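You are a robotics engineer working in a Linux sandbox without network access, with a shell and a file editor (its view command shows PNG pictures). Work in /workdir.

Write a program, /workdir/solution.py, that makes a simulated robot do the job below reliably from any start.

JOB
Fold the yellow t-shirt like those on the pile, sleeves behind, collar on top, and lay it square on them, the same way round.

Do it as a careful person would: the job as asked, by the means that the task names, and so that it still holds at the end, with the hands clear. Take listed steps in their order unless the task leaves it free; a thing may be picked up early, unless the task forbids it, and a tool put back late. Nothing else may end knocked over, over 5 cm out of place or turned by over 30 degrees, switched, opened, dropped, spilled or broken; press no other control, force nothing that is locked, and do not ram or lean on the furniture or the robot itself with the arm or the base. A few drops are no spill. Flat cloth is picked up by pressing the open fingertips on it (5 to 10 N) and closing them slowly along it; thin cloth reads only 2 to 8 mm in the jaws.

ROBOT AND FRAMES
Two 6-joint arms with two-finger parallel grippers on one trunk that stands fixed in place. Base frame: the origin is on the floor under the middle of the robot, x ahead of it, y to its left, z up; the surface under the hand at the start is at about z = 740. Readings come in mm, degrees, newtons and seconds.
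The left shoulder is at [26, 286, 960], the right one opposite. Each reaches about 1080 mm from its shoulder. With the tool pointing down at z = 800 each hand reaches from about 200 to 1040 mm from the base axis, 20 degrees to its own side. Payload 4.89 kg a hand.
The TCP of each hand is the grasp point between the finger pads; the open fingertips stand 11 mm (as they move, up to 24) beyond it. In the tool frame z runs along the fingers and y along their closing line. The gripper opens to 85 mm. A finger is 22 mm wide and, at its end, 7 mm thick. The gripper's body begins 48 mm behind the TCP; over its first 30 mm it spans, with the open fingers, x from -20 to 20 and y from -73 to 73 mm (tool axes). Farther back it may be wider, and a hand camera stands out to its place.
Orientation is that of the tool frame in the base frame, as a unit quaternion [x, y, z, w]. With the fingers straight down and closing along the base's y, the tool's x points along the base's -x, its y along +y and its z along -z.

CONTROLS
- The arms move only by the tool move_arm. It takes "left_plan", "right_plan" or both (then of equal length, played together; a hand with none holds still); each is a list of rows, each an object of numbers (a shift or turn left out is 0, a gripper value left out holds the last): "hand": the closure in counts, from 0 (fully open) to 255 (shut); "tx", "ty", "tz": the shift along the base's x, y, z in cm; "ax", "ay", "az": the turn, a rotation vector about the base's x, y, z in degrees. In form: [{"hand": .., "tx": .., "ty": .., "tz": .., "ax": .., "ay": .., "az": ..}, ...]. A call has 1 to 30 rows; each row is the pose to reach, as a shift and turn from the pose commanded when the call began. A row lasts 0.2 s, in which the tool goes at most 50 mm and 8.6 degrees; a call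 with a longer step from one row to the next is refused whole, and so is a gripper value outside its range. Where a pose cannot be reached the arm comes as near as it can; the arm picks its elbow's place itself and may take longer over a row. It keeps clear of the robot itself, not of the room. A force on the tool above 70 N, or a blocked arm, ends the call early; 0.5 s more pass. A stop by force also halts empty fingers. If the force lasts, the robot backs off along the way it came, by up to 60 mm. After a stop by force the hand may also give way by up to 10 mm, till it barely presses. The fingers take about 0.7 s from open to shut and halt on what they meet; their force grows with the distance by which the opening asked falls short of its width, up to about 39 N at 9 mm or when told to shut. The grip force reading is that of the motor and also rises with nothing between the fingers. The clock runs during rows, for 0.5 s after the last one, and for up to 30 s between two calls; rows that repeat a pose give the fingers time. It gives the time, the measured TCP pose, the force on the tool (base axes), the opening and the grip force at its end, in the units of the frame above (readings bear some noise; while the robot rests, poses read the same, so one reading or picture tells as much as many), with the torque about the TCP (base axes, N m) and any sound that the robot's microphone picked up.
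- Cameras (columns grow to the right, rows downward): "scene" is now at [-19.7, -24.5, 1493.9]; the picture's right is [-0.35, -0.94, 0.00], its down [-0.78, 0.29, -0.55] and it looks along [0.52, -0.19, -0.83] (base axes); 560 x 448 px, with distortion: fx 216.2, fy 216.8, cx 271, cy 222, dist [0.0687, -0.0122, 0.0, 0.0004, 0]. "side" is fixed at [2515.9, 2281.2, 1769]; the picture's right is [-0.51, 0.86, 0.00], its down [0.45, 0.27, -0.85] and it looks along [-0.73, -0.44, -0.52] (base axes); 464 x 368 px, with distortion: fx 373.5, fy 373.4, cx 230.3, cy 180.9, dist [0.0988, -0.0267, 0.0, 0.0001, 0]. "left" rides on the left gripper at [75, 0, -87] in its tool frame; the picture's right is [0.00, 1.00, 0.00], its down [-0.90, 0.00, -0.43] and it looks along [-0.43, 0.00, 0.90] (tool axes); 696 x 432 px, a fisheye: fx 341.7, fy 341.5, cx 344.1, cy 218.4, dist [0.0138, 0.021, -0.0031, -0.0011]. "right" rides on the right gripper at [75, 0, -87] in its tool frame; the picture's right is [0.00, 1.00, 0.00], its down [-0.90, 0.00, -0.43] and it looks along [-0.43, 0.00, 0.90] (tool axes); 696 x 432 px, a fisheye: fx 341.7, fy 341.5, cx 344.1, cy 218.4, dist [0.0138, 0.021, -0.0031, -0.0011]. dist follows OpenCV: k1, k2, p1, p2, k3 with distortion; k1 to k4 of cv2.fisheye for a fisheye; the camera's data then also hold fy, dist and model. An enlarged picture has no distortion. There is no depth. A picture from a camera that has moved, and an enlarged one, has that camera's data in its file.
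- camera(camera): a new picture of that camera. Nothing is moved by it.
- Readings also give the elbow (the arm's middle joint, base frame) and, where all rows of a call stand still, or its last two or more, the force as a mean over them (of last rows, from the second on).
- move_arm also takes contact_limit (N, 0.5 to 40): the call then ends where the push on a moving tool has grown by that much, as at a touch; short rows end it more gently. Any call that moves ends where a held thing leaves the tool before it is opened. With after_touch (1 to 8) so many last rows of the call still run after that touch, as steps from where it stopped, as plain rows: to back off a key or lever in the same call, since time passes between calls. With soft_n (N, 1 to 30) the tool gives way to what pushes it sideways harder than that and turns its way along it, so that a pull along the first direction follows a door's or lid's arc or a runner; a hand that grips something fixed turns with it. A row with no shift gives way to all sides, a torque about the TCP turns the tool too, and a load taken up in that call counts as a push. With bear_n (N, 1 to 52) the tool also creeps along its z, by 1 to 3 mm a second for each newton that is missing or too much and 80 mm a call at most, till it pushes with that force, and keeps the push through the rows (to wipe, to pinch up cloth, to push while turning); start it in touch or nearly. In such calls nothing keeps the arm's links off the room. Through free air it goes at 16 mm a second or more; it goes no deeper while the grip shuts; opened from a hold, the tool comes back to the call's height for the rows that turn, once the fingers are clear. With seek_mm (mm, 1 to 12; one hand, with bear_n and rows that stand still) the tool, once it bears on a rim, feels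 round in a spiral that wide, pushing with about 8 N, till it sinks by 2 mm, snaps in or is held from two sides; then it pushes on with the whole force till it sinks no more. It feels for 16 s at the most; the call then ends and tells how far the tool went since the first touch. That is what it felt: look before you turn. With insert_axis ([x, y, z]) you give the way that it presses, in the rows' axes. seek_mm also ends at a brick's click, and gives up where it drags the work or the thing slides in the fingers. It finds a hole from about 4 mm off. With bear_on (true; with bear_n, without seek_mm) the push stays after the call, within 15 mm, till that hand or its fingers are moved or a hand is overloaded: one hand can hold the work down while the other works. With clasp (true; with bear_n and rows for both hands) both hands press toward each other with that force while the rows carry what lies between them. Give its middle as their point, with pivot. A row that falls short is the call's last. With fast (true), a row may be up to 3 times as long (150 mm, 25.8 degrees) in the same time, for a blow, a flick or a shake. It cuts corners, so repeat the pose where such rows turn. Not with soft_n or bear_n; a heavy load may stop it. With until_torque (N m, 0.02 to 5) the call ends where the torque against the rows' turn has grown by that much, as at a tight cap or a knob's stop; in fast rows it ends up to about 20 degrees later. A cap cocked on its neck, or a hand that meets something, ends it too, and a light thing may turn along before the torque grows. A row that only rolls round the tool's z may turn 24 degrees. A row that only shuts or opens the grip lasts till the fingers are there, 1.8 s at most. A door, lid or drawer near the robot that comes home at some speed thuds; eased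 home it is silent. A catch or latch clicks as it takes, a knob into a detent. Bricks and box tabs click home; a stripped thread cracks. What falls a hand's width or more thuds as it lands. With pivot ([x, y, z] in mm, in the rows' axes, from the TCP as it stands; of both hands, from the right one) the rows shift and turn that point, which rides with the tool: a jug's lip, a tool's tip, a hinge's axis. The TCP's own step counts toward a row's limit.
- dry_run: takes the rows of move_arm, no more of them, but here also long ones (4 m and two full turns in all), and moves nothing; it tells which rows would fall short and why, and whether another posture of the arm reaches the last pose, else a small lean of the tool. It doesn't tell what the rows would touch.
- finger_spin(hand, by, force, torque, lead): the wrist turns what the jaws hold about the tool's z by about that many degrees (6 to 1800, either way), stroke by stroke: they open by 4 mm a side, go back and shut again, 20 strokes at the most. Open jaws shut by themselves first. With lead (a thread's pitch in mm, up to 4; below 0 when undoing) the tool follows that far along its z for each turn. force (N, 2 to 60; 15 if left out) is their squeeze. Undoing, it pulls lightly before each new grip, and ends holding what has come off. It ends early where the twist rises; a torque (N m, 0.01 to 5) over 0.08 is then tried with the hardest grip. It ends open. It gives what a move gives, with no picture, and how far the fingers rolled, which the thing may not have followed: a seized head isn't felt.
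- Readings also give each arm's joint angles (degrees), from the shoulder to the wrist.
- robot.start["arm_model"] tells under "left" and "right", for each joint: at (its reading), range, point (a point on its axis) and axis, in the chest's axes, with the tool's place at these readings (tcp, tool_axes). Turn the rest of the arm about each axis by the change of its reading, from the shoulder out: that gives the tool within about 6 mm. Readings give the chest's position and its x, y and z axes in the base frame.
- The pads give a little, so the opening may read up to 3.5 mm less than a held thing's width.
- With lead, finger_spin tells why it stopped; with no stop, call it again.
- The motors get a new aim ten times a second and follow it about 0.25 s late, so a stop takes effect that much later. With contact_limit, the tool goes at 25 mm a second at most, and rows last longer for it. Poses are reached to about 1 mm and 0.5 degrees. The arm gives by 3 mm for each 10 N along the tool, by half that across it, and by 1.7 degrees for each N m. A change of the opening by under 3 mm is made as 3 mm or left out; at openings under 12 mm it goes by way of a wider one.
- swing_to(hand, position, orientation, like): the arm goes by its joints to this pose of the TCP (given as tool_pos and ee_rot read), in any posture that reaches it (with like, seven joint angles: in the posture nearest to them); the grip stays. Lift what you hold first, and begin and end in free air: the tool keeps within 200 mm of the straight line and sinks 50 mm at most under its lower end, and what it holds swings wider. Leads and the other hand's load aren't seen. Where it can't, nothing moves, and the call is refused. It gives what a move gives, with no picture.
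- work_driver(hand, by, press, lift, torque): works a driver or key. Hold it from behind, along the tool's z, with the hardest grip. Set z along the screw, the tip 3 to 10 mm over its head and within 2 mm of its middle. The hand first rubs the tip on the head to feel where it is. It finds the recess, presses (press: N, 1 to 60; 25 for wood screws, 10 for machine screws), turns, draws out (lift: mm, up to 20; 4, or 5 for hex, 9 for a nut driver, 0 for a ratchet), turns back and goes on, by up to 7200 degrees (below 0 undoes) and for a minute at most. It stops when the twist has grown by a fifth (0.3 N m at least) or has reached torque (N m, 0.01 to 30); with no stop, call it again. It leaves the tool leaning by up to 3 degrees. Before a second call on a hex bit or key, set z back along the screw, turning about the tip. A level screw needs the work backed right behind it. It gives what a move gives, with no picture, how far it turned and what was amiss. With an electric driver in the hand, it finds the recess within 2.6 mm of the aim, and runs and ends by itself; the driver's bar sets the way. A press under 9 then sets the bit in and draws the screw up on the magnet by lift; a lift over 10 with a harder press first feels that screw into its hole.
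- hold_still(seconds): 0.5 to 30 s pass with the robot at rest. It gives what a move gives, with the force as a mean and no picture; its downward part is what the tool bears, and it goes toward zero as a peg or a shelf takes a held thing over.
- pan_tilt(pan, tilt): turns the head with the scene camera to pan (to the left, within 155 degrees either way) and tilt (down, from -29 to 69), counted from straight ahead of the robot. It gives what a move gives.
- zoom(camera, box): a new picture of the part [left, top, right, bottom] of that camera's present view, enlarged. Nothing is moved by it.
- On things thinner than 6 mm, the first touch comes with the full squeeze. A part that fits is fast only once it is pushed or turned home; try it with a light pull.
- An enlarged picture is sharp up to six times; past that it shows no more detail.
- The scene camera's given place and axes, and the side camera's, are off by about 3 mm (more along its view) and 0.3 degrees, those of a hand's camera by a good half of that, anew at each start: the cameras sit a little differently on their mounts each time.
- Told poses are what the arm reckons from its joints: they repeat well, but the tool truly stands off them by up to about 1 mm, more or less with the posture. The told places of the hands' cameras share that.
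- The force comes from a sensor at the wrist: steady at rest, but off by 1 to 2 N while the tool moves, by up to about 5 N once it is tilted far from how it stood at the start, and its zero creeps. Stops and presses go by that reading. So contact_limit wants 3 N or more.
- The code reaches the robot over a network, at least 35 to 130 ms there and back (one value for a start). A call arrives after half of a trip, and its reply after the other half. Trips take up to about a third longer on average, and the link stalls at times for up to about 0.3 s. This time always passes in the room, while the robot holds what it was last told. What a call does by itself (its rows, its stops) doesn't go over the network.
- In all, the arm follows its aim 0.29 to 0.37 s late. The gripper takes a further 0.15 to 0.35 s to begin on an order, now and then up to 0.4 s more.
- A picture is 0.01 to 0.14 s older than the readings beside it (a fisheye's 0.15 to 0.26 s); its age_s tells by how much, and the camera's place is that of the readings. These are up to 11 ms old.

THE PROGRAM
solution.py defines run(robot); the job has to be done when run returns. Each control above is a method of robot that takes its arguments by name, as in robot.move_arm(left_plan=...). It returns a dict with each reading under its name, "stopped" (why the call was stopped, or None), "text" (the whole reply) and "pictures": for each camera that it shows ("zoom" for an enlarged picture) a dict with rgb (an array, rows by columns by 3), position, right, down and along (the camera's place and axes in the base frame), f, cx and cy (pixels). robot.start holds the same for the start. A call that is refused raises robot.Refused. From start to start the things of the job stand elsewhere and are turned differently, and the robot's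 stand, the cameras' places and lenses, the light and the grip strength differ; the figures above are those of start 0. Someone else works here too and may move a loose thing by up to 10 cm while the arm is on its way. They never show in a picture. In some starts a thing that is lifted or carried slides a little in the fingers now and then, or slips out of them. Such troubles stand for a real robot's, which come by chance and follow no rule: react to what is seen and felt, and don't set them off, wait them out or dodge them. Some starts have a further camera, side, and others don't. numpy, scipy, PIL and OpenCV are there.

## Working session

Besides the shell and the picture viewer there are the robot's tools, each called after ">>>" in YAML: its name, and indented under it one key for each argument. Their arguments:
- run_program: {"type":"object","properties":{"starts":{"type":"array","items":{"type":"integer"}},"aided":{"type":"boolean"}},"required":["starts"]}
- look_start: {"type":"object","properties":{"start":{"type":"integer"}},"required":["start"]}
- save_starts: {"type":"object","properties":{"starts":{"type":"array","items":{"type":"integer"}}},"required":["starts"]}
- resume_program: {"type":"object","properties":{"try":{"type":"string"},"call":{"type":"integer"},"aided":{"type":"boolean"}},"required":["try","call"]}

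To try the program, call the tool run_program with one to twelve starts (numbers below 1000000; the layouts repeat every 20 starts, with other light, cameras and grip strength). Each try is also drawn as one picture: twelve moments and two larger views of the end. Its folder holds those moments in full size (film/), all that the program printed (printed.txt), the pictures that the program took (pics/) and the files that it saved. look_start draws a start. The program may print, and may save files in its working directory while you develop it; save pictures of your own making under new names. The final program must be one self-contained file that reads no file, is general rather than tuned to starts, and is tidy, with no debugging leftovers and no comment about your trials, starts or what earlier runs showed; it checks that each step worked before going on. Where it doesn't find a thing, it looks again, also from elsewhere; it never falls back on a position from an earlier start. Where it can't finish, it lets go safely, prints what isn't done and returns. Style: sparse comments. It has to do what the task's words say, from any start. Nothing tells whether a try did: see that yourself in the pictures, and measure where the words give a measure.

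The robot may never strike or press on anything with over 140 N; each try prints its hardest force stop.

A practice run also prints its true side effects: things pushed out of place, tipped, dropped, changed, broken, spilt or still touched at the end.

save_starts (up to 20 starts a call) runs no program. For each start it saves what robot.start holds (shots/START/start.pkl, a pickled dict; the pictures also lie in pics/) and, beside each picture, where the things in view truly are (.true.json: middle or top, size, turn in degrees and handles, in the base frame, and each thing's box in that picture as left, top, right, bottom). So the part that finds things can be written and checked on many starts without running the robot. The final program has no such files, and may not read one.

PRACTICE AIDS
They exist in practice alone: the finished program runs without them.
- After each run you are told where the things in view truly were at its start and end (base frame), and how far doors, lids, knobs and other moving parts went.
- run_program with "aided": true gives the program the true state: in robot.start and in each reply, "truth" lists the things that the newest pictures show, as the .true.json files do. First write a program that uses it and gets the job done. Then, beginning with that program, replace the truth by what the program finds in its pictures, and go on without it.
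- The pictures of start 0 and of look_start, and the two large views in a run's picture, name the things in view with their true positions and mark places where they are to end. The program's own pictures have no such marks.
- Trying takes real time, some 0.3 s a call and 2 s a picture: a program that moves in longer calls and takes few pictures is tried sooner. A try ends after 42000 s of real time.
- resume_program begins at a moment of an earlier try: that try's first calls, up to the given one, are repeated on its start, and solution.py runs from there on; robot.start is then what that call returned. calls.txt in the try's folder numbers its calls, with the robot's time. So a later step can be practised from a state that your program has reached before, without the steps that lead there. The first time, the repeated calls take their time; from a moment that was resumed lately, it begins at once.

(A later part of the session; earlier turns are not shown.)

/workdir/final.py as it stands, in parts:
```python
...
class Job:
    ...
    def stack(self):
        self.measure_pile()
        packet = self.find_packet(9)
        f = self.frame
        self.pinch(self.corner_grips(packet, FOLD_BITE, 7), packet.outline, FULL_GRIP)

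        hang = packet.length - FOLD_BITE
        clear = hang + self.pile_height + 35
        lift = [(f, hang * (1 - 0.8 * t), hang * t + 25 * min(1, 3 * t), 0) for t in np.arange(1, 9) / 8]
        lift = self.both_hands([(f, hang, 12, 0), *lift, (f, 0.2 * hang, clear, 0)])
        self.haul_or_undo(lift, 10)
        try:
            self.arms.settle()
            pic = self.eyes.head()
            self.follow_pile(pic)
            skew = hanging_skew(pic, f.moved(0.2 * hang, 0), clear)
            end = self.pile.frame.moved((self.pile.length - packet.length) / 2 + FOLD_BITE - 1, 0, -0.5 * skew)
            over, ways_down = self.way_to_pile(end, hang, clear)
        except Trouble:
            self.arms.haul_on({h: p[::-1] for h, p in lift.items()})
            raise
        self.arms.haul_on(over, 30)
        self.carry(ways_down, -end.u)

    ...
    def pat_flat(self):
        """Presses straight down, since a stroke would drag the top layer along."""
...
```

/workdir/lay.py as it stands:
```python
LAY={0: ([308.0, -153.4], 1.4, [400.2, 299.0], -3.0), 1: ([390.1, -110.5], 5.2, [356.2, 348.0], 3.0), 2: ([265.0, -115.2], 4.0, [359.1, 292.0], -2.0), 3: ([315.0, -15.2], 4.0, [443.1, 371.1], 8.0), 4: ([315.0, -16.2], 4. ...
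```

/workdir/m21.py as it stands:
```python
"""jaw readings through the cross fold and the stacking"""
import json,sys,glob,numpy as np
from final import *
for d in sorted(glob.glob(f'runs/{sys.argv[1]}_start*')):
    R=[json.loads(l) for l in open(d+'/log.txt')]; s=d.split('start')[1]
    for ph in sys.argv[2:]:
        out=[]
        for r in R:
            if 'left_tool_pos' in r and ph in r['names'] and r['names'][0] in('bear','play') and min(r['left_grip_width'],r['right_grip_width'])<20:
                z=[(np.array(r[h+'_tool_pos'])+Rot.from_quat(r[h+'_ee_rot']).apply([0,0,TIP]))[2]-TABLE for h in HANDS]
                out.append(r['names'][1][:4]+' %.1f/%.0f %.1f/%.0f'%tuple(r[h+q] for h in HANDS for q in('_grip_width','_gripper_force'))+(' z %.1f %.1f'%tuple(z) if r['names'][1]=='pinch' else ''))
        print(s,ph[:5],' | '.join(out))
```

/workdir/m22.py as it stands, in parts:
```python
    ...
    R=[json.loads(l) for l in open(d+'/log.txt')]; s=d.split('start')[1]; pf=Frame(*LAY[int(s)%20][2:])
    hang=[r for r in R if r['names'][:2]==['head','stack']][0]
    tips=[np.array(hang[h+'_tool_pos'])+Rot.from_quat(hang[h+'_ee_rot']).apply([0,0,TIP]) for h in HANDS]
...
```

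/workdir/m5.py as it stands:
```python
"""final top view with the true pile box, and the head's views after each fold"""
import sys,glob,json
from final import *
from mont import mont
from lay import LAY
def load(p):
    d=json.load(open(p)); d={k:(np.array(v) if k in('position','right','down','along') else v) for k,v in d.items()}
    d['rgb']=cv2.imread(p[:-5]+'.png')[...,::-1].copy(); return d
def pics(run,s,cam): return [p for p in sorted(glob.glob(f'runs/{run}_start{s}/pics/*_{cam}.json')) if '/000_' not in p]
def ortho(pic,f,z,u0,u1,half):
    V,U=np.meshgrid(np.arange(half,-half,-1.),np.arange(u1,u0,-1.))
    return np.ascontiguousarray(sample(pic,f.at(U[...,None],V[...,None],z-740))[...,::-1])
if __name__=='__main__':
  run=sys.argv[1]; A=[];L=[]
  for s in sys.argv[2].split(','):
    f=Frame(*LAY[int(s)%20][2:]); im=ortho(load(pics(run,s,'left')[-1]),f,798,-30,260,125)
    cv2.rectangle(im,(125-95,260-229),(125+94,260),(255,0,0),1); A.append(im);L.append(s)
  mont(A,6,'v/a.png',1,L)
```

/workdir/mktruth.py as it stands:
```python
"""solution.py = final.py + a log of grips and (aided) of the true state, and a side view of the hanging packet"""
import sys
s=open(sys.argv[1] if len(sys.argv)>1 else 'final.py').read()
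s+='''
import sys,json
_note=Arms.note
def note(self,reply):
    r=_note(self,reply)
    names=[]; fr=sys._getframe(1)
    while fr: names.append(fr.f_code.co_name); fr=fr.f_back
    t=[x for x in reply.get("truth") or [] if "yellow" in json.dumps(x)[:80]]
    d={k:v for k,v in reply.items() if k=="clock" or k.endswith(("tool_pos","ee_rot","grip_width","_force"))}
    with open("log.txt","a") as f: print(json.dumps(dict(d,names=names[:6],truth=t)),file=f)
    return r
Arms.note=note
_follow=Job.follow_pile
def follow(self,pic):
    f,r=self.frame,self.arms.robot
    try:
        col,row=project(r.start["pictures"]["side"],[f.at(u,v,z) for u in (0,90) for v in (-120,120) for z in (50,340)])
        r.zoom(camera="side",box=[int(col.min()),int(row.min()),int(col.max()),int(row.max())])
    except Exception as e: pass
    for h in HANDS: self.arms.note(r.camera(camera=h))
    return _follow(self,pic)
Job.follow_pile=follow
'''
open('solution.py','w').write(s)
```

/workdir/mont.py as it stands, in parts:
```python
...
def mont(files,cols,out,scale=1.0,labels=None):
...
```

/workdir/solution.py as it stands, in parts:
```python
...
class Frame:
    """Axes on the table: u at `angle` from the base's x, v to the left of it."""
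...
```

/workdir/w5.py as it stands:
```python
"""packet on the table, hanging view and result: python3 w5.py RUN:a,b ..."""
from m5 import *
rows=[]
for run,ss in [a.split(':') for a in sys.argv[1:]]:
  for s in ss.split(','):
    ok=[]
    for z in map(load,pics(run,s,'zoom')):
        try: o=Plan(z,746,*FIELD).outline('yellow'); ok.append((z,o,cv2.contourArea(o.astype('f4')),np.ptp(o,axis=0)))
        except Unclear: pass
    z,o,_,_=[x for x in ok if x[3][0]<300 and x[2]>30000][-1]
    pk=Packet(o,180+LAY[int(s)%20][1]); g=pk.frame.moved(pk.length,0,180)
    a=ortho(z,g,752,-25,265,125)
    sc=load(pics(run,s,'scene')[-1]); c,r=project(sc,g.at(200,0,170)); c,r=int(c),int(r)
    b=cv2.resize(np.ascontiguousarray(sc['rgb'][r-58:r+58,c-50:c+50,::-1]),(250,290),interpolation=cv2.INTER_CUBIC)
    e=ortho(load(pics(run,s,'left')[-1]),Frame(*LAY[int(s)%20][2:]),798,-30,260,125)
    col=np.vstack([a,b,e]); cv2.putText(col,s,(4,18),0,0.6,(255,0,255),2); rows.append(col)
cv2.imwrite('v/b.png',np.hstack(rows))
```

View /workdir/v/b.png

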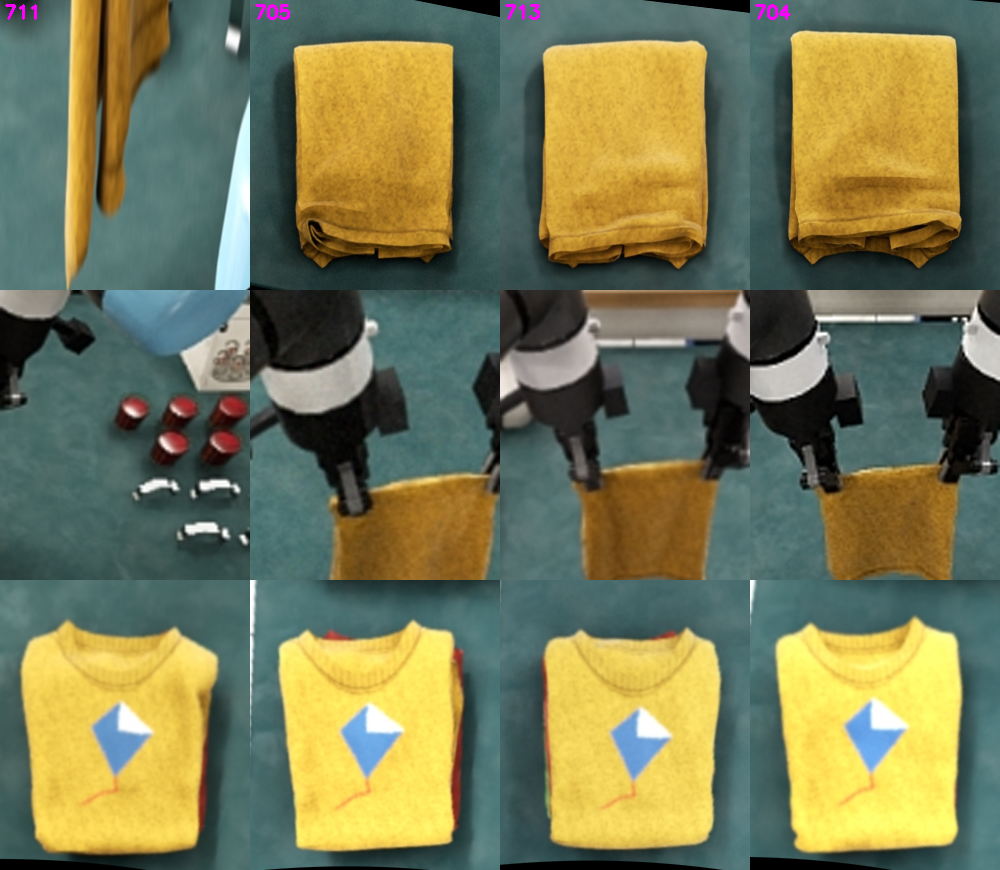

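```bash
cd /workdir && sed -i "s/    for z in map(load,pics(run,s,'zoom')):/    for z in map(load,pics(run,s,'zoom')):\n        if np.hypot(*z['position'][:2])>300: continue/" w5.py && sed -i "s/\['head','stack'\]\]\[0\]/['settle','stack']][0]/" m22.py && timeout 550 python3 m22.py 079; cat > m23.py <<'E'
"""true top height: before the pats and after each"""
import json,sys,glob
for run in sys.argv[1:]:
  for d in sorted(glob.glob(f'runs/{run}_start*')):
    R=[json.loads(l) for l in open(d+'/log.txt')]
    z=[int(r['truth'][0]['top_z'])-782 for r in R if r['truth'] and ('pat_flat' in r['names'] and r['names'][0] in('hand','bear') or r['names'][0]=='hand' and 'check_result' in r['names'])]
    print(d[5:],z)
E
python3 m23.py 078 079
```

```text
079 414 [5.9, 13.5, -0.1, -4.0, 175.0, 188.2, 169.5, -3.2, 224.4, 2.4, 220.0]
079 509 [1.3, 0.5, -2.7, -2.9, 177.0, 194.8, 169.2, -2.2, 226.9, 3.0, 221.4]
079 616 [1.5, 3.5, -3.1, 1.9, 179.0, 186.1, 170.2, -4.7, 223.8, 0.2, 219.0]
079 617 [1.5, 1.0, 2.2, 0.8, 170.0, 191.5, 162.6, -12.5, 219.2, -1.2, 216.7]
079 700 [-1.7, 2.0, 6.6, -1.6, 174.0, 188.7, 165.5, -6.2, 225.7, 0.0, 218.6]
079 702 [-4.7, -1.0, 5.3, -0.7, 178.0, 189.5, 170.2, -4.1, 230.3, 2.1, 219.9]
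079 704 [-0.6, 3.5, 6.0, 1.7, 165.0, 186.7, 169.5, -10.7, 223.7, -0.8, 217.6]
079 705 [-2.3, 7.5, 4.0, 0.6, 163.0, 184.6, 160.7, -10.0, 218.8, -0.3, 218.7]
079 708 [-1.7, 1.0, 1.5, 3.0, 182.0, 195.4, 168.9, 1.6, 235.7, 4.9, 222.8]
079 711 [-0.2, 7.5, 6.3, 9.8, 189.0, 198.0, 170.0, -14.5, 220.7, -2.1, 218.9]
079 713 [0.2, -1.0, -6.3, -5.4, 160.0, 178.0, 166.2, -8.9, 211.0, 1.7, 219.4]
079 718 [-2.3, -2.0, 0.5, -2.2, 172.0, 186.3, 168.4, -9.4, 222.3, 0.4, 219.6]
head hands far near hangw farw nearw u0 u1 pile_u0 pile_u1
[-3.000e-01  3.000e+00  1.700e+00  1.000e-01  1.737e+02  1.890e+02
  1.676e+02 -7.100e+00  2.235e+02  8.000e-01  2.194e+02]
[2.6 4.3 4.  3.8 7.9 5.2 3.  4.5 5.9 1.9 1.5]
[[ 1.    0.6  -0.45 -0.2   0.03  0.02]
 [ 0.6   1.    0.2   0.21  0.15  0.12]
 [-0.45  0.2   1.    0.54  0.24  0.41]
 [-0.2   0.21  0.54  1.    0.61  0.63]
 [ 0.03  0.15  0.24  0.61  1.    0.83]
 [ 0.02  0.12  0.41  0.63  0.83  1.  ]]
078_start414 [34, 34, 35, 35, 34, 33, 33, 34, 34, 33, 33, 32]
078_start509 [36, 35, 33, 33, 33, 34, 33, 32, 31, 31, 30, 30]
078_start616 [39, 37, 36, 36, 37, 35, 35, 35, 35, 35, 35, 35]
078_start617 [40, 39, 37, 36, 38, 34, 36, 36, 33, 32, 31, 31]
078_start700 [38, 38, 36, 36, 37, 34, 36, 36, 35, 34, 34, 34]
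078_start702 [34, 32, 32, 32, 33, 33, 31, 31, 31, 30, 30, 30]
078_start704 [38, 35, 33, 33, 34, 33, 33, 33, 31, 32, 31, 31]
078_start705 [41, 39, 39, 40, 40, 34, 36, 36, 36, 37, 37, 37]
078_start708 [33, 34, 33, 33, 33, 34, 33, 33, 34, 30, 33, 33]
078_start711 [39, 39, 39, 39, 39, 39, 34, 34, 37, 37, 36, 37]
078_start713 [33, 32, 33, 32, 32, 31, 32, 32, 31, 29, 31, 30]
078_start718 [34, 34, 34, 34, 34, 34, 34, 34, 34, 34, 31, 32]
079_start414 [36, 36, 35, 36, 36, 34, 34, 34, 34, 32, 33, 33]
079_start509 [32, 32, 32, 32, 33, 32, 32, 32, 32, 29, 31, 30]
079_start616 [31, 31, 31, 31, 31, 29, 30, 30, 29, 30, 29, 28]
079_start617 [39, 39, 39, 38, 38, 37, 37, 37, 37, 37, 35, 35]
079_start700 [36, 37, 36, 35, 35, 36, 37, 34, 34, 35, 31, 33]
079_start702 [32, 34, 32, 32, 32, 31, 32, 32, 29, 29, 28, 29]
079_start704 [36, 35, 34, 34, 33, 33, 32, 32, 32, 34, 29, 29]
079_start705 [36, 37, 36, 36, 36, 36, 32, 34, 35, 35, 35, 35]
079_start708 [37, 37, 37, 37, 37, 32, 32, 32, 32, 32, 33, 33]
079_start711 [47, 45, 43, 45, 45, 45, 35, 40, 41, 41, 41, 41]
079_start713 [38, 39, 38, 37, 38, 39, 30, 31, 31, 31, 31, 31]
079_start718 [34, 34, 34, 34, 34, 33, 33, 32, 33, 33, 30, 29]
```

```bash
cd /workdir && sed -i 's/ + FOLD_BITE - 1, 0, -0.5 \* skew)/ + FOLD_BITE + 1, 0, -0.5 * skew)/' final.py && grep -n "FOLD_BITE" final.py && python3 mktruth.py && cat >> solution.py <<'E'
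_check=Job.check_result
def check(self):
    global PATS
    PATS=((68,56),(68,-56)); self.pat_flat(); _check(self)
Job.check_result=check
E
python3 -m py_compile solution.py
```

```text
32:FOLD_BITE = 26  # short of the sleeves, which would hold one layer askew
848:        self.pinch(self.corner_grips(packet, FOLD_BITE, 7), packet.outline, FULL_GRIP)
850:        hang = packet.length - FOLD_BITE
860:            end = self.pile.frame.moved((self.pile.length - packet.length) / 2 + FOLD_BITE + 1, 0, -0.5 * skew)
```

>>> run_program:
  starts: [701,603,606,607,610,612,615,719,511,513,405,400]
  aided: true

```text
start 701: the program ran to its end; ended at 191 s after 168 calls; force stops 0; side effects: none; picture: runs/080_start701/film.png
truly, at the start (base frame, mm): yellow t-shirt middle [609.0, -91.0, 742.0], its own corners (two of the hem, then the upper outer ends) [[825.0, 96.0, 742.0], [854.0, -236.0, 742.0], [517.0, -352.0, 743.0], [472.0, 151.0, 743.0]], the middle of its top edge [407.0, -109.0, 742.0], 100% lying open; jam jar middle [643.0, -459.0, 773.0], turned -90.0 degrees; jar clip middle [488.0, -464.0, 760.0], turned -84.0 degrees; jam jar middle [564.0, -502.0, 773.0], turned -90.0 degrees; folded t-shirt middle [470.0, 354.0, 771.0], turned -87.0 degrees; folded t-shirt middle [481.0, 359.0, 750.0], turned -90.0 degrees; jam jar middle [643.0, -545.0, 773.0], turned -90.0 degrees; jar clip middle [409.0, -512.0, 760.0], turned -97.0 degrees; jar clip middle [488.0, -560.0, 760.0], turned -94.0 degrees; jam jar middle [564.0, -588.0, 773.0], turned -90.0 degrees; jam jar middle [643.0, -631.0, 773.0], turned -90.0 degrees; jar clip middle [409.0, -608.0, 760.0], turned -87.0 degrees
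truly, at the end (base frame, mm): yellow t-shirt middle [457.0, 361.0, 794.0], its own corners (two of the hem, then the upper outer ends) [[549.0, 385.0, 789.0], [552.0, 329.0, 790.0], [496.0, 425.0, 793.0], [510.0, 309.0, 802.0]], the middle of its top edge [573.0, 372.0, 783.0], 27% lying open; jam jar middle [643.0, -459.0, 773.0], turned -90.0 degrees; folded t-shirt middle [470.0, 354.0, 771.0], turned -87.0 degrees; folded t-shirt middle [481.0, 359.0, 750.0], turned -90.0 degrees; jam jar middle [564.0, -502.0, 773.0], turned -90.0 degrees; jar clip middle [488.0, -464.0, 760.0], turned -84.0 degrees; jam jar middle [643.0, -545.0, 773.0], turned -90.0 degrees; jam jar middle [564.0, -588.0, 773.0], turned -90.0 degrees; jar clip middle [488.0, -560.0, 760.0], turned -94.0 degrees; jar clip middle [409.0, -512.0, 760.0], turned -97.0 degrees; washing basket middle [890.0, 315.0, 777.0], turned -88.0 degrees; jam jar middle [643.0, -631.0, 773.0], turned -90.0 degrees; jar clip middle [409.0, -608.0, 760.0], turned -87.0 degrees; jar clip middle [488.0, -656.0, 760.0], turned -81.0 degrees
The shirt measures 226 x 174 mm, the pile 217 x 177 mm; edges within 13 mm, turned by 2 degrees.

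start 603: the program ran to its end; ended at 191 s after 165 calls; force stops 0; side effects: none; picture: runs/080_start603/film.png
truly, at the start (base frame, mm): yellow t-shirt middle [534.0, 0.0, 742.0], its own corners (two of the hem, then the upper outer ends) [[753.0, 182.0, 742.0], [777.0, -150.0, 742.0], [437.0, -260.0, 743.0], [402.0, 243.0, 743.0]], the middle of its top edge [332.0, -15.0, 742.0], 100% lying open; jam jar middle [593.0, -409.0, 773.0], turned -90.0 degrees; jam jar middle [514.0, -452.0, 773.0], turned -90.0 degrees; jar clip middle [438.0, -414.0, 760.0], turned -84.0 degrees; jam jar middle [593.0, -495.0, 773.0], turned -90.0 degrees; folded t-shirt middle [556.0, 387.0, 771.0], turned -82.0 degrees; jam jar middle [514.0, -538.0, 773.0], turned -90.0 degrees; jar clip middle [438.0, -510.0, 760.0], turned -94.0 degrees; folded t-shirt middle [567.0, 397.0, 750.0], turned -85.0 degrees; jar clip middle [359.0, -462.0, 760.0], turned -97.0 degrees; jam jar middle [593.0, -581.0, 773.0], turned -90.0 degrees; jar clip middle [438.0, -606.0, 760.0], turned -81.0 degrees; jar clip middle [359.0, -558.0, 760.0], turned -87.0 degrees
truly, at the end (base frame, mm): yellow t-shirt middle [551.0, 388.0, 793.0], its own corners (two of the hem, then the upper outer ends) [[644.0, 441.0, 785.0], [660.0, 358.0, 786.0], [593.0, 446.0, 796.0], [608.0, 336.0, 794.0]], the middle of its top edge [661.0, 405.0, 783.0], 27% lying open; folded t-shirt middle [556.0, 387.0, 771.0], turned -82.0 degrees; jam jar middle [593.0, -409.0, 773.0], turned -90.0 degrees; folded t-shirt middle [567.0, 397.0, 750.0], turned -85.0 degrees; jam jar middle [514.0, -452.0, 773.0], turned -90.0 degrees; jam jar middle [593.0, -495.0, 773.0], turned -90.0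 degrees; jar clip middle [438.0, -414.0, 760.0], turned -84.0 degrees; jam jar middle [514.0, -538.0, 773.0], turned -90.0 degrees; jam jar middle [593.0, -581.0, 773.0], turned -90.0 degrees; jar clip middle [438.0, -510.0, 760.0], turned -94.0 degrees; washing basket middle [840.0, 365.0, 777.0], turned -88.0 degrees; jar clip middle [359.0, -462.0, 760.0], turned -97.0 degrees; jar clip middle [438.0, -606.0, 760.0], turned -81.0 degrees; jar clip middle [359.0, -558.0, 760.0], turned -87.0 degrees
The shirt measures 228 x 179 mm, the pile 218 x 177 mm; edges within 10 mm, turned by 0 degrees.

start 606: the program ran to its end; ended at 191 s after 163 calls; force stops 0; side effects: none; picture: runs/080_start606/film.png
truly, at the start (base frame, mm): yellow t-shirt middle [487.0, 15.0, 742.0], its own corners (two of the hem, then the upper outer ends) [[707.0, 196.0, 742.0], [729.0, -137.0, 742.0], [389.0, -245.0, 743.0], [356.0, 259.0, 743.0]], the middle of its top edge [285.0, 2.0, 742.0], 100% lying open; folded t-shirt middle [484.0, 438.0, 771.0], turned -94.0 degrees; washing basket middle [790.0, 415.0, 777.0], turned -88.0 degrees; jam jar middle [543.0, -359.0, 773.0], turned -90.0 degrees; folded t-shirt middle [494.0, 437.0, 750.0], turned -97.0 degrees; jam jar middle [464.0, -402.0, 773.0], turned -90.0 degrees; jam jar middle [543.0, -445.0, 773.0], turned -90.0 degrees; jar clip middle [388.0, -364.0, 760.0], turned -84.0 degrees; jam jar middle [464.0, -488.0, 773.0], turned -90.0 degrees; jam jar middle [543.0, -531.0, 773.0], turned -90.0 degrees; jar clip middle [388.0, -460.0, 760.0], turned -94.0 degrees; jar clip middle [309.0, -412.0, 760.0], turned -97.0 degrees
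truly, at the end (base frame, mm): yellow t-shirt middle [473.0, 437.0, 794.0], its own corners (two of the hem, then the upper outer ends) [[562.0, 464.0, 784.0], [554.0, 400.0, 785.0], [538.0, 476.0, 798.0], [509.0, 375.0, 797.0]], the middle of its top edge [591.0, 429.0, 783.0], 28% lying open; jam jar middle [543.0, -359.0, 773.0], turned -90.0 degrees; jam jar middle [543.0, -445.0, 773.0], turned -90.0 degrees; jam jar middle [464.0, -402.0, 773.0], turned -90.0 degrees; folded t-shirt middle [484.0, 438.0, 771.0], turned -94.0 degrees; folded t-shirt middle [494.0, 437.0, 750.0], turned -97.0 degrees; jam jar middle [464.0, -488.0, 773.0], turned -90.0 degrees; jam jar middle [543.0, -531.0, 773.0], turned -90.0 degrees; washing basket middle [790.0, 415.0, 777.0], turned -88.0 degrees; jar clip middle [388.0, -364.0, 760.0], turned -84.0 degrees; jar clip middle [388.0, -460.0, 760.0], turned -94.0 degrees; jar clip middle [309.0, -412.0, 760.0], turned -97.0 degrees; jar clip middle [388.0, -556.0, 760.0], turned -81.0 degrees; jar clip middle [309.0, -508.0, 760.0], turned -87.0 degrees
The shirt measures 232 x 178 mm, the pile 218 x 177 mm; edges within 9 mm, turned by -2 degrees.

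start 607: the program ran to its end; ended at 189 s after 161 calls; force stops 0; side effects: none; picture: runs/080_start607/film.png
truly, at the start (base frame, mm): yellow t-shirt middle [584.0, 0.0, 742.0], its own corners (two of the hem, then the upper outer ends) [[803.0, 182.0, 742.0], [827.0, -150.0, 742.0], [487.0, -260.0, 743.0], [452.0, 243.0, 743.0]], the middle of its top edge [382.0, -15.0, 742.0], 100% lying open; folded t-shirt middle [522.0, 381.0, 771.0], turned -88.0 degrees; folded t-shirt middle [532.0, 386.0, 750.0], turned -91.0 degrees; jam jar middle [643.0, -409.0, 773.0], turned -90.0 degrees; jam jar middle [564.0, -452.0, 773.0], turned -90.0 degrees; jam jar middle [643.0, -495.0, 773.0], turned -90.0 degrees; jar clip middle [488.0, -414.0, 760.0], turned -84.0 degrees; jam jar middle [564.0, -538.0, 773.0], turned -90.0 degrees; jam jar middle [643.0, -581.0, 773.0], turned -90.0 degrees; washing basket middle [890.0, 365.0, 777.0], turned -88.0 degrees; jar clip middle [488.0, -510.0, 760.0], turned -94.0 degrees; jar clip middle [409.0, -462.0, 760.0], turned -97.0 degrees
truly, at the end (base frame, mm): yellow t-shirt middle [506.0, 384.0, 794.0], its own corners (two of the hem, then the upper outer ends) [[612.0, 401.0, 792.0], [615.0, 358.0, 792.0], [557.0, 441.0, 798.0], [553.0, 335.0, 796.0]], the middle of its top edge [614.0, 399.0, 795.0], 25% lying open; jam jar middle [643.0, -409.0, 773.0], turned -90.0 degrees; folded t-shirt middle [522.0, 381.0, 771.0], turned -88.0 degrees; jam jar middle [564.0, -452.0, 773.0], turned -90.0 degrees; folded t-shirt middle [532.0, 386.0, 750.0], turned -91.0 degrees; jar clip middle [488.0, -414.0, 760.0], turned -84.0 degrees; jam jar middle [643.0, -495.0, 773.0], turned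 -90.0 degrees; jam jar middle [564.0, -538.0, 773.0], turned -90.0 degrees; jar clip middle [488.0, -510.0, 760.0], turned -94.0 degrees; jar clip middle [409.0, -462.0, 760.0], turned -97.0 degrees; jam jar middle [643.0, -581.0, 773.0], turned -90.0 degrees; washing basket middle [890.0, 365.0, 777.0], turned -88.0 degrees; jar clip middle [409.0, -558.0, 760.0], turned -87.0 degrees; jar clip middle [488.0, -606.0, 760.0], turned -81.0 degrees
The shirt measures 224 x 178 mm, the pile 218 x 177 mm; edges within 8 mm, turned by 1 degrees.

start 610: the program ran to its end; ended at 191 s after 168 calls; force stops 0; side effects: none; picture: runs/080_start610/film.png
truly, at the start (base frame, mm): yellow t-shirt middle [584.0, -100.0, 742.0], its own corners (two of the hem, then the upper outer ends) [[803.0, 82.0, 742.0], [827.0, -250.0, 742.0], [487.0, -360.0, 743.0], [452.0, 143.0, 743.0]], the middle of its top edge [382.0, -115.0, 742.0], 100% lying open; jam jar middle [643.0, -509.0, 773.0], turned -90.0 degrees; jam jar middle [564.0, -552.0, 773.0], turned -90.0 degrees; jam jar middle [643.0, -595.0, 773.0], turned -90.0 degrees; jar clip middle [488.0, -514.0, 760.0], turned -84.0 degrees; folded t-shirt middle [480.0, 262.0, 771.0], turned -75.0 degrees; folded t-shirt middle [490.0, 274.0, 750.0], turned -78.0 degrees; jam jar middle [564.0, -638.0, 773.0], turned -90.0 degrees; jar clip middle [488.0, -610.0, 760.0], turned -94.0 degrees; jam jar middle [643.0, -681.0, 773.0], turned -90.0 degrees; jar clip middle [409.0, -562.0, 760.0], turned -97.0 degrees; jar clip middle [488.0, -706.0, 760.0], turned -81.0 degrees; jar clip middle [409.0, -658.0, 760.0], turned -87.0 degrees
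truly, at the end (base frame, mm): yellow t-shirt middle [467.0, 261.0, 793.0], its own corners (two of the hem, then the upper outer ends) [[547.0, 295.0, 795.0], [563.0, 254.0, 785.0], [496.0, 328.0, 794.0], [537.0, 222.0, 800.0]], the middle of its top edge [579.0, 295.0, 783.0], 27% lying open; folded t-shirt middle [480.0, 262.0, 771.0], turned -75.0 degrees; folded t-shirt middle [490.0, 274.0, 750.0], turned -78.0 degrees; jam jar middle [643.0, -509.0, 773.0], turned -90.0 degrees; jam jar middle [564.0, -552.0, 773.0], turned -90.0 degrees; jar clip middle [488.0, -514.0, 760.0], turned -84.0 degrees; jam jar middle [643.0, -595.0, 773.0], turned -90.0 degrees; jar clip middle [409.0, -562.0, 760.0], turned -97.0 degrees; washing basket middle [890.0, 265.0, 777.0], turned -88.0 degrees; jar clip middle [488.0, -610.0, 760.0], turned -94.0 degrees; jam jar middle [564.0, -638.0, 773.0], turned -90.0 degrees; jam jar middle [643.0, -681.0, 773.0], turned -90.0 degrees
The shirt measures 231 x 174 mm, the pile 220 x 178 mm; edges within 9 mm, turned by 2 degrees.

start 612: the program ran to its end; ended at 204 s after 168 calls; force stops 0; side effects: none; picture: runs/080_start612/film.png
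truly, at the start (base frame, mm): yellow t-shirt middle [544.0, -67.0, 742.0], its own corners (two of the hem, then the upper outer ends) [[755.0, 125.0, 742.0], [793.0, -205.0, 742.0], [459.0, -331.0, 743.0], [401.0, 171.0, 743.0]], the middle of its top edge [342.0, -90.0, 742.0], 100% lying open; jam jar middle [593.0, -409.0, 773.0], turned -90.0 degrees; jam jar middle [514.0, -452.0, 773.0], turned -90.0 degrees; jam jar middle [593.0, -495.0, 773.0], turned -90.0 degrees; jar clip middle [438.0, -414.0, 760.0], turned -84.0 degrees; jam jar middle [514.0, -538.0, 773.0], turned -90.0 degrees; folded t-shirt middle [422.0, 374.0, 771.0], turned -98.0 degrees; jar clip middle [438.0, -510.0, 760.0], turned -94.0 degrees; jam jar middle [593.0, -581.0, 773.0], turned -90.0 degrees; folded t-shirt middle [432.0, 370.0, 750.0], turned -100.0 degrees; jar clip middle [359.0, -462.0, 760.0], turned -97.0 degrees; jar clip middle [438.0, -606.0, 760.0], turned -81.0 degrees; jar clip middle [359.0, -558.0, 760.0], turned -87.0 degrees; washing basket middle [840.0, 365.0, 777.0], turned -88.0 degrees
truly, at the end (base frame, mm): yellow t-shirt middle [410.0, 379.0, 794.0], its own corners (two of the hem, then the upper outer ends) [[503.0, 391.0, 786.0], [495.0, 318.0, 789.0], [463.0, 423.0, 791.0], [464.0, 329.0, 796.0]], the middle of its top edge [525.0, 358.0, 783.0], 27% lying open; jam jar middle [593.0, -409.0, 773.0], turned -90.0 degrees; jam jar middle [514.0, -452.0, 773.0], turned -90.0 degrees; jam jar middle [593.0, -495.0, 773.0], turned -90.0 degrees; folded t-shirt middle [422.0, 374.0, 771.0], turned -98.0 degrees; jar clip middle [438.0, -414.0, 760.0], turned -84.0 degrees; folded t-shirt middle [432.0, 370.0, 750.0], turned -100.0 degrees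; jam jar middle [514.0, -538.0, 773.0], turned -90.0 degrees; jam jar middle [593.0, -581.0, 773.0], turned -90.0 degrees; jar clip middle [438.0, -510.0, 760.0], turned -94.0 degrees; washing basket middle [840.0, 365.0, 777.0], turned -88.0 degrees; jar clip middle [359.0, -462.0, 760.0], turned -97.0 degrees; jar clip middle [438.0, -606.0, 760.0], turned -81.0 degrees; jar clip middle [359.0, -558.0, 760.0], turned -87.0 degrees
The shirt measures 228 x 181 mm, the pile 218 x 178 mm; edges within 11 mm, turned by -2 degrees.

start 615: the program ran to its end; ended at 189 s after 162 calls; force stops 0; side effects: none; picture: runs/080_start615/film.png
truly, at the start (base frame, mm): yellow t-shirt middle [534.0, -50.0, 742.0], its own corners (two of the hem, then the upper outer ends) [[753.0, 132.0, 742.0], [777.0, -200.0, 742.0], [437.0, -310.0, 743.0], [402.0, 193.0, 743.0]], the middle of its top edge [332.0, -64.0, 742.0], 100% lying open; folded t-shirt middle [554.0, 338.0, 771.0], turned -85.0 degrees; washing basket middle [840.0, 315.0, 777.0], turned -88.0 degrees; folded t-shirt middle [566.0, 346.0, 750.0], turned -87.0 degrees; jam jar middle [593.0, -459.0, 773.0], turned -90.0 degrees; jam jar middle [593.0, -545.0, 773.0], turned -90.0 degrees; jam jar middle [514.0, -502.0, 773.0], turned -90.0 degrees; jar clip middle [438.0, -464.0, 760.0], turned -84.0 degrees; jam jar middle [593.0, -631.0, 773.0], turned -90.0 degrees; jam jar middle [514.0, -588.0, 773.0], turned -90.0 degrees; jar clip middle [438.0, -560.0, 760.0], turned -94.0 degrees
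truly, at the end (base frame, mm): yellow t-shirt middle [542.0, 339.0, 795.0], its own corners (two of the hem, then the upper outer ends) [[635.0, 376.0, 785.0], [632.0, 307.0, 787.0], [586.0, 405.0, 805.0], [578.0, 281.0, 799.0]], the middle of its top edge [656.0, 350.0, 783.0], 26% lying open; folded t-shirt middle [554.0, 338.0, 771.0], turned -85.0 degrees; folded t-shirt middle [566.0, 346.0, 750.0], turned -87.0 degrees; jam jar middle [593.0, -459.0, 773.0], turned -90.0 degrees; jam jar middle [514.0, -502.0, 773.0], turned -90.0 degrees; jam jar middle [593.0, -545.0, 773.0], turned -90.0 degrees; jar clip middle [438.0, -464.0, 760.0], turned -84.0 degrees; washing basket middle [840.0, 315.0, 777.0], turned -88.0 degrees; jam jar middle [514.0, -588.0, 773.0], turned -90.0 degrees; jar clip middle [438.0, -560.0, 760.0], turned -94.0 degrees; jam jar middle [593.0, -631.0, 773.0], turned -90.0 degrees; jar clip middle [359.0, -512.0, 760.0], turned -97.0 degrees; jar clip middle [438.0, -656.0, 760.0], turned -81.0 degrees; jar clip middle [359.0, -608.0, 760.0], turned -87.0 degrees
The shirt measures 227 x 172 mm, the pile 218 x 177 mm; edges within 4 mm, turned by -2 degrees.

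start 719: the program ran to its end; ended at 209 s after 172 calls; force stops 0; side effects: none; picture: runs/080_start719/film.png
truly, at the start (base frame, mm): yellow t-shirt middle [513.0, -17.0, 742.0], its own corners (two of the hem, then the upper outer ends) [[730.0, 168.0, 742.0], [757.0, -163.0, 742.0], [419.0, -277.0, 743.0], [378.0, 226.0, 743.0]], the middle of its top edge [311.0, -33.0, 742.0], 100% lying open; washing basket middle [790.0, 415.0, 777.0], turned -88.0 degrees; jam jar middle [543.0, -359.0, 773.0], turned -90.0 degrees; folded t-shirt middle [466.0, 426.0, 771.0], turned -96.0 degrees; folded t-shirt middle [475.0, 423.0, 750.0], turned -98.0 degrees; jam jar middle [543.0, -445.0, 773.0], turned -90.0 degrees; jam jar middle [464.0, -402.0, 773.0], turned -90.0 degrees; jar clip middle [388.0, -364.0, 760.0], turned -84.0 degrees; jam jar middle [543.0, -531.0, 773.0], turned -90.0 degrees; jam jar middle [464.0, -488.0, 773.0], turned -90.0 degrees; jar clip middle [388.0, -460.0, 760.0], turned -94.0 degrees
truly, at the end (base frame, mm): yellow t-shirt middle [458.0, 430.0, 793.0], its own corners (two of the hem, then the upper outer ends) [[552.0, 438.0, 793.0], [548.0, 381.0, 786.0], [518.0, 482.0, 796.0], [493.0, 368.0, 791.0]], the middle of its top edge [576.0, 430.0, 783.0], 26% lying open; jam jar middle [543.0, -359.0, 773.0], turned -90.0 degrees; jam jar middle [543.0, -445.0, 773.0], turned -90.0 degrees; jam jar middle [464.0, -402.0, 773.0], turned -90.0 degrees; folded t-shirt middle [465.0, 426.0, 771.0], turned -96.0 degrees; folded t-shirt middle [475.0, 423.0, 750.0], turned -98.0 degrees; jam jar middle [464.0, -488.0, 773.0], turned -90.0 degrees; jam jar middle [543.0, -531.0, 773.0], turned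 -90.0 degrees; washing basket middle [790.0, 415.0, 777.0], turned -88.0 degrees; jar clip middle [388.0, -364.0, 760.0], turned -84.0 degrees; jar clip middle [388.0, -460.0, 760.0], turned -94.0 degrees; jar clip middle [309.0, -412.0, 760.0], turned -97.0 degrees; jar clip middle [388.0, -556.0, 760.0], turned -81.0 degrees; jar clip middle [309.0, -508.0, 760.0], turned -87.0 degrees
The shirt measures 230 x 172 mm, the pile 218 x 177 mm; edges within 11 mm, turned by 2 degrees.

start 511: the program ran to its end; ended at 205 s after 172 calls; force stops 0; side effects: none; picture: runs/080_start511/film.png
truly, at the start (base frame, mm): yellow t-shirt middle [555.0, -61.0, 742.0], its own corners (two of the hem, then the upper outer ends) [[754.0, 143.0, 742.0], [812.0, -185.0, 742.0], [486.0, -329.0, 743.0], [398.0, 167.0, 743.0]], the middle of its top edge [355.0, -96.0, 742.0], 100% lying open; folded t-shirt middle [465.0, 363.0, 771.0], turned -84.0 degrees; jam jar middle [593.0, -409.0, 773.0], turned -90.0 degrees; folded t-shirt middle [477.0, 372.0, 750.0], turned -86.0 degrees; jam jar middle [514.0, -452.0, 773.0], turned -90.0 degrees; jam jar middle [593.0, -495.0, 773.0], turned -90.0 degrees; jar clip middle [438.0, -414.0, 760.0], turned -84.0 degrees; washing basket middle [840.0, 365.0, 777.0], turned -88.0 degrees; jam jar middle [514.0, -538.0, 773.0], turned -90.0 degrees; jam jar middle [593.0, -581.0, 773.0], turned -90.0 degrees; jar clip middle [438.0, -510.0, 760.0], turned -94.0 degrees; jar clip middle [359.0, -462.0, 760.0], turned -97.0 degrees
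truly, at the end (base frame, mm): yellow t-shirt middle [458.0, 366.0, 793.0], its own corners (two of the hem, then the upper outer ends) [[554.0, 403.0, 787.0], [557.0, 346.0, 784.0], [474.0, 429.0, 791.0], [517.0, 316.0, 798.0]], the middle of its top edge [567.0, 385.0, 783.0], 26% lying open; jam jar middle [593.0, -409.0, 773.0], turned -90.0 degrees; folded t-shirt middle [465.0, 363.0, 771.0], turned -84.0 degrees; jam jar middle [514.0, -452.0, 773.0], turned -90.0 degrees; jam jar middle [593.0, -495.0, 773.0], turned -90.0 degrees; folded t-shirt middle [477.0, 372.0, 750.0], turned -86.0 degrees; jar clip middle [438.0, -414.0, 760.0], turned -84.0 degrees; jam jar middle [514.0, -538.0, 773.0], turned -90.0 degrees; jam jar middle [593.0, -581.0, 773.0], turned -90.0 degrees; jar clip middle [438.0, -510.0, 760.0], turned -94.0 degrees; washing basket middle [840.0, 365.0, 777.0], turned -88.0 degrees; jar clip middle [359.0, -462.0, 760.0], turned -97.0 degrees; jar clip middle [438.0, -606.0, 760.0], turned -81.0 degrees; jar clip middle [359.0, -558.0, 760.0], turned -87.0 degrees
The shirt measures 222 x 175 mm, the pile 218 x 177 mm; edges within 12 mm, turned by 4 degrees.

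start 513: the program ran to its end; ended at 206 s after 171 calls; force stops 0; side effects: none; picture: runs/080_start513/film.png
truly, at the start (base frame, mm): yellow t-shirt middle [589.0, -148.0, 742.0], its own corners (two of the hem, then the upper outer ends) [[804.0, 40.0, 742.0], [835.0, -292.0, 742.0], [498.0, -409.0, 743.0], [451.0, 93.0, 743.0]], the middle of its top edge [387.0, -166.0, 742.0], 100% lying open; jam jar middle [593.0, -509.0, 773.0], turned -90.0 degrees; jam jar middle [593.0, -595.0, 773.0], turned -90.0 degrees; folded t-shirt middle [499.0, 282.0, 771.0], turned -88.0 degrees; jam jar middle [514.0, -552.0, 773.0], turned -90.0 degrees; folded t-shirt middle [510.0, 287.0, 750.0], turned -90.0 degrees; jar clip middle [438.0, -514.0, 760.0], turned -84.0 degrees; jam jar middle [593.0, -681.0, 773.0], turned -90.0 degrees; jam jar middle [514.0, -638.0, 773.0], turned -90.0 degrees; washing basket middle [840.0, 265.0, 777.0], turned -88.0 degrees; jar clip middle [438.0, -610.0, 760.0], turned -94.0 degrees; jar clip middle [359.0, -562.0, 760.0], turned -97.0 degrees
truly, at the end (base frame, mm): yellow t-shirt middle [487.0, 277.0, 793.0], its own corners (two of the hem, then the upper outer ends) [[587.0, 315.0, 787.0], [587.0, 251.0, 792.0], [521.0, 342.0, 793.0], [541.0, 228.0, 797.0]], the middle of its top edge [599.0, 273.0, 784.0], 26% lying open; folded t-shirt middle [499.0, 282.0, 771.0], turned -88.0 degrees; folded t-shirt middle [510.0, 287.0, 750.0], turned -90.0 degrees; jam jar middle [593.0, -509.0, 773.0], turned -90.0 degrees; jam jar middle [514.0, -552.0, 773.0], turned -90.0 degrees; jar clip middle [438.0, -514.0, 760.0], turned -84.0 degrees; washing basket middle [840.0, 265.0, 777.0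], turned -88.0 degrees; jam jar middle [593.0, -595.0, 773.0], turned -90.0 degrees; jam jar middle [514.0, -638.0, 773.0], turned -90.0 degrees; jar clip middle [438.0, -610.0, 760.0], turned -94.0 degrees; jar clip middle [359.0, -562.0, 760.0], turned -97.0 degrees; jam jar middle [593.0, -681.0, 773.0], turned -90.0 degrees
The shirt measures 226 x 176 mm, the pile 219 x 178 mm; edges within 7 mm, turned by -0 degrees.

start 405: the program ran to its end; ended at 214 s after 171 calls; force stops 0; side effects: none; picture: runs/080_start405/film.png
truly, at the start (base frame, mm): yellow t-shirt middle [540.0, 2.0, 742.0], its own corners (two of the hem, then the upper outer ends) [[758.0, 185.0, 742.0], [783.0, -147.0, 742.0], [444.0, -259.0, 743.0], [407.0, 245.0, 743.0]], the middle of its top edge [338.0, -14.0, 742.0], 100% lying open; jam jar middle [593.0, -359.0, 773.0], turned -90.0 degrees; folded t-shirt middle [546.0, 440.0, 771.0], turned -88.0 degrees; jar clip middle [438.0, -364.0, 760.0], turned -84.0 degrees; jam jar middle [514.0, -402.0, 773.0], turned -90.0 degrees; folded t-shirt middle [556.0, 444.0, 750.0], turned -91.0 degrees; jam jar middle [593.0, -445.0, 773.0], turned -90.0 degrees; jar clip middle [359.0, -412.0, 760.0], turned -97.0 degrees; jar clip middle [438.0, -460.0, 760.0], turned -94.0 degrees; jam jar middle [514.0, -488.0, 773.0], turned -90.0 degrees
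truly, at the end (base frame, mm): yellow t-shirt middle [540.0, 445.0, 794.0], its own corners (two of the hem, then the upper outer ends) [[632.0, 484.0, 786.0], [632.0, 409.0, 784.0], [592.0, 470.0, 794.0], [584.0, 398.0, 796.0]], the middle of its top edge [657.0, 463.0, 783.0], 26% lying open; jam jar middle [593.0, -359.0, 773.0], turned -90.0 degrees; jam jar middle [514.0, -402.0, 773.0], turned -90.0 degrees; jam jar middle [593.0, -445.0, 773.0], turned -90.0 degrees; folded t-shirt middle [546.0, 440.0, 771.0], turned -88.0 degrees; folded t-shirt middle [556.0, 444.0, 750.0], turned -91.0 degrees; jam jar middle [514.0, -488.0, 773.0], turned -90.0 degrees; jar clip middle [438.0, -364.0, 760.0], turned -84.0 degrees; jam jar middle [593.0, -531.0, 773.0], turned -90.0 degrees; jar clip middle [438.0, -460.0, 760.0], turned -94.0 degrees; jar clip middle [359.0, -412.0, 760.0], turned -97.0 degrees; washing basket middle [840.0, 415.0, 777.0], turned -88.0 degrees; jar clip middle [438.0, -556.0, 760.0], turned -81.0 degrees; jar clip middle [359.0, -508.0, 760.0], turned -87.0 degrees
The shirt measures 233 x 170 mm, the pile 218 x 177 mm; edges within 14 mm, turned by 2 degrees.

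start 400: the program ran to its end; ended at 201 s after 173 calls; force stops 0; side effects: none; picture: runs/080_start400/film.png
truly, at the start (base frame, mm): yellow t-shirt middle [528.0, -148.0, 742.0], its own corners (two of the hem, then the upper outer ends) [[755.0, 24.0, 742.0], [763.0, -309.0, 742.0], [420.0, -403.0, 743.0], [407.0, 101.0, 743.0]], the middle of its top edge [325.0, -153.0, 742.0], 100% lying open; jam jar middle [543.0, -509.0, 773.0], turned -90.0 degrees; jam jar middle [543.0, -595.0, 773.0], turned -90.0 degrees; jam jar middle [464.0, -552.0, 773.0], turned -90.0 degrees; jam jar middle [464.0, -638.0, 773.0], turned -90.0 degrees; jar clip middle [388.0, -514.0, 760.0], turned -84.0 degrees; folded t-shirt middle [514.0, 293.0, 771.0], turned -93.0 degrees; jam jar middle [543.0, -681.0, 773.0], turned -90.0 degrees; folded t-shirt middle [524.0, 294.0, 750.0], turned -95.0 degrees; jar clip middle [388.0, -610.0, 760.0], turned -94.0 degrees; jar clip middle [309.0, -562.0, 760.0], turned -97.0 degrees; washing basket middle [790.0, 265.0, 777.0], turned -88.0 degrees; jar clip middle [388.0, -706.0, 760.0], turned -81.0 degrees; jar clip middle [309.0, -658.0, 760.0], turned -87.0 degrees
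truly, at the end (base frame, mm): yellow t-shirt middle [502.0, 291.0, 794.0], its own corners (two of the hem, then the upper outer ends) [[605.0, 330.0, 788.0], [595.0, 261.0, 790.0], [550.0, 339.0, 798.0], [543.0, 229.0, 800.0]], the middle of its top edge [610.0, 276.0, 784.0], 26% lying open; folded t-shirt middle [514.0, 293.0, 771.0], turned -93.0 degrees; folded t-shirt middle [524.0, 294.0, 750.0], turned -95.0 degrees; jam jar middle [543.0, -509.0, 773.0], turned -90.0 degrees; washing basket middle [790.0, 265.0, 777.0], turned -88.0 degrees; jam jar middle [464.0, -552.0, 773.0], turned -90.0 degrees; jam jar middle [543.0, -595.0, 773.0], turned -90.0 degrees; jar clip middle [388.0, -514.0, 760.0], turned -84.0 degrees; jam jar middle [464.0, -638.0, 773.0], turned -90.0 degrees; jam jar middle [543.0, -681.0, 773.0], turned -90.0 degrees; jar clip middle [388.0, -610.0, 760.0], turned -94.0 degrees; jar clip middle [309.0, -562.0, 760.0], turned -97.0 degrees
The shirt measures 223 x 176 mm, the pile 219 x 177 mm; edges within 7 mm, turned by -2 degrees.
```

```bash
cd /workdir; cp final_072.py solution.py; python3 m23.py 080; python3 m21.py 080 stack | cut -c1-150; python3 - <<'E'
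from m5 import *
A=[];L=[]
S='701,603,606,607,610,612,615,719,511,513,405,400'.split(',')
for part in (S[:6],S[6:]):
  for k in (-2,-1):
    for s in part:
        f=Frame(*LAY[int(s)%20][2:]); im=ortho(load(pics('080',s,'left')[k]),f,798,-30,260,125)
        cv2.rectangle(im,(125-95,260-229),(125+94,260),(255,0,0),1); A.append(im);L.append(s+(' before' if k==-2 else ' after'))
mont(A,6,'v/a.png',1,L)
E
```

```text
080_start400 [40, 38, 37, 37, 37, 32, 33, 33, 31, 29, 30, 30, 29, 30, 30]
080_start405 [35, 35, 35, 35, 35, 34, 35, 34, 35, 35, 34, 34, 33, 33, 33]
080_start511 [38, 34, 34, 34, 35, 36, 33, 31, 32, 31, 31, 31, 31, 29, 28]
080_start513 [41, 42, 41, 40, 40, 41, 33, 32, 35, 35, 34, 35, 35, 30, 33]
080_start603 [36, 35, 35, 35, 35, 31, 32, 32, 31, 31, 31, 31, 30, 31, 31]
080_start606 [35, 35, 35, 35, 35, 35, 35, 35, 36, 32, 33, 33, 34, 34, 34]
080_start607 [38, 39, 38, 37, 37, 38, 37, 35, 35, 35, 35, 35, 35, 28, 31]
080_start610 [34, 32, 31, 31, 32, 33, 29, 29, 29, 29, 28, 29, 29, 28, 28]
080_start612 [45, 45, 44, 45, 46, 46, 39, 38, 38, 38, 37, 37, 39, 37, 37]
080_start615 [34, 35, 33, 33, 33, 32, 33, 33, 33, 30, 32, 31, 31, 31, 31]
080_start701 [35, 35, 35, 35, 34, 34, 34, 35, 35, 35, 32, 33, 34, 34, 33]
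080_start719 [32, 32, 32, 33, 32, 31, 31, 32, 31, 29, 29, 29, 29, 29, 29]
400 stack pinc 6.1/21 7.2/33 z 7.3 6.5 | haul 4.9/40 6.8/32 | haul 4.6/40 6.5/29 | haul 4.2/40 6.5/28
405 stack pinc 6.8/20 6.8/15 z 9.1 6.0 | haul 6.4/19 6.4/13 | haul 6.0/18 5.2/23 | haul 6.0/18 4.8/24
511 stack pinc 7.2/32 6.0/20 z 7.0 6.3 | haul 6.8/31 4.8/44 | haul 6.8/29 4.5/44 | haul 6.5/28 4.5/44
513 stack pinc 7.2/22 8.0/16 z 7.2 7.7 | haul 6.8/21 7.2/14 | haul 6.1/19 6.8/12 | haul 6.1/19 6.5/12
603 stack pinc 6.8/25 7.2/17 z 10.2 7.0 | haul 6.8/25 6.8/16 | haul 6.5/24 6.1/14 | haul 6.5/24 6.1/13
606 stack pinc 7.7/21 6.7/22 z 7.9 6.3 | haul 6.7/19 6.7/21 | haul 6.5/17 6.5/20 | haul 6.5/16 6.5/20
607 stack pinc 7.7/31 6.7/19 z 7.9 7.1 | haul 7.2/30 6.5/17 | haul 6.5/28 6.0/16 | haul 6.5/27 4.8/41
610 stack pinc 7.2/31 7.2/22 z 7.4 6.8 | haul 7.2/31 6.8/21 | haul 6.5/27 6.5/19 | haul 5.9/26 5.9/17
612 stack pinc 6.4/16 6.4/26 z 7.9 7.5 | haul 4.8/33 6.4/25 | haul 4.5/33 6.1/24 | haul 3.8/32 5.8/23
615 stack pinc 6.0/24 5.2/45 z 7.2 8.3 | haul 5.2/45 5.2/45 | haul 4.4/45 4.4/44 | haul 4.4/45 4.4/45
701 stack pinc 7.6/21 7.6/19 z 8.6 7.7 | haul 7.2/20 6.8/18 | haul 6.5/18 6.1/16 | haul 6.5/17 5.1/36
719 stack pinc 7.2/22 7.5/11 z 8.4 5.8 | haul 6.8/22 6.8/9 | haul 6.5/21 6.5/7 | haul 6.5/21 6.0/6
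```

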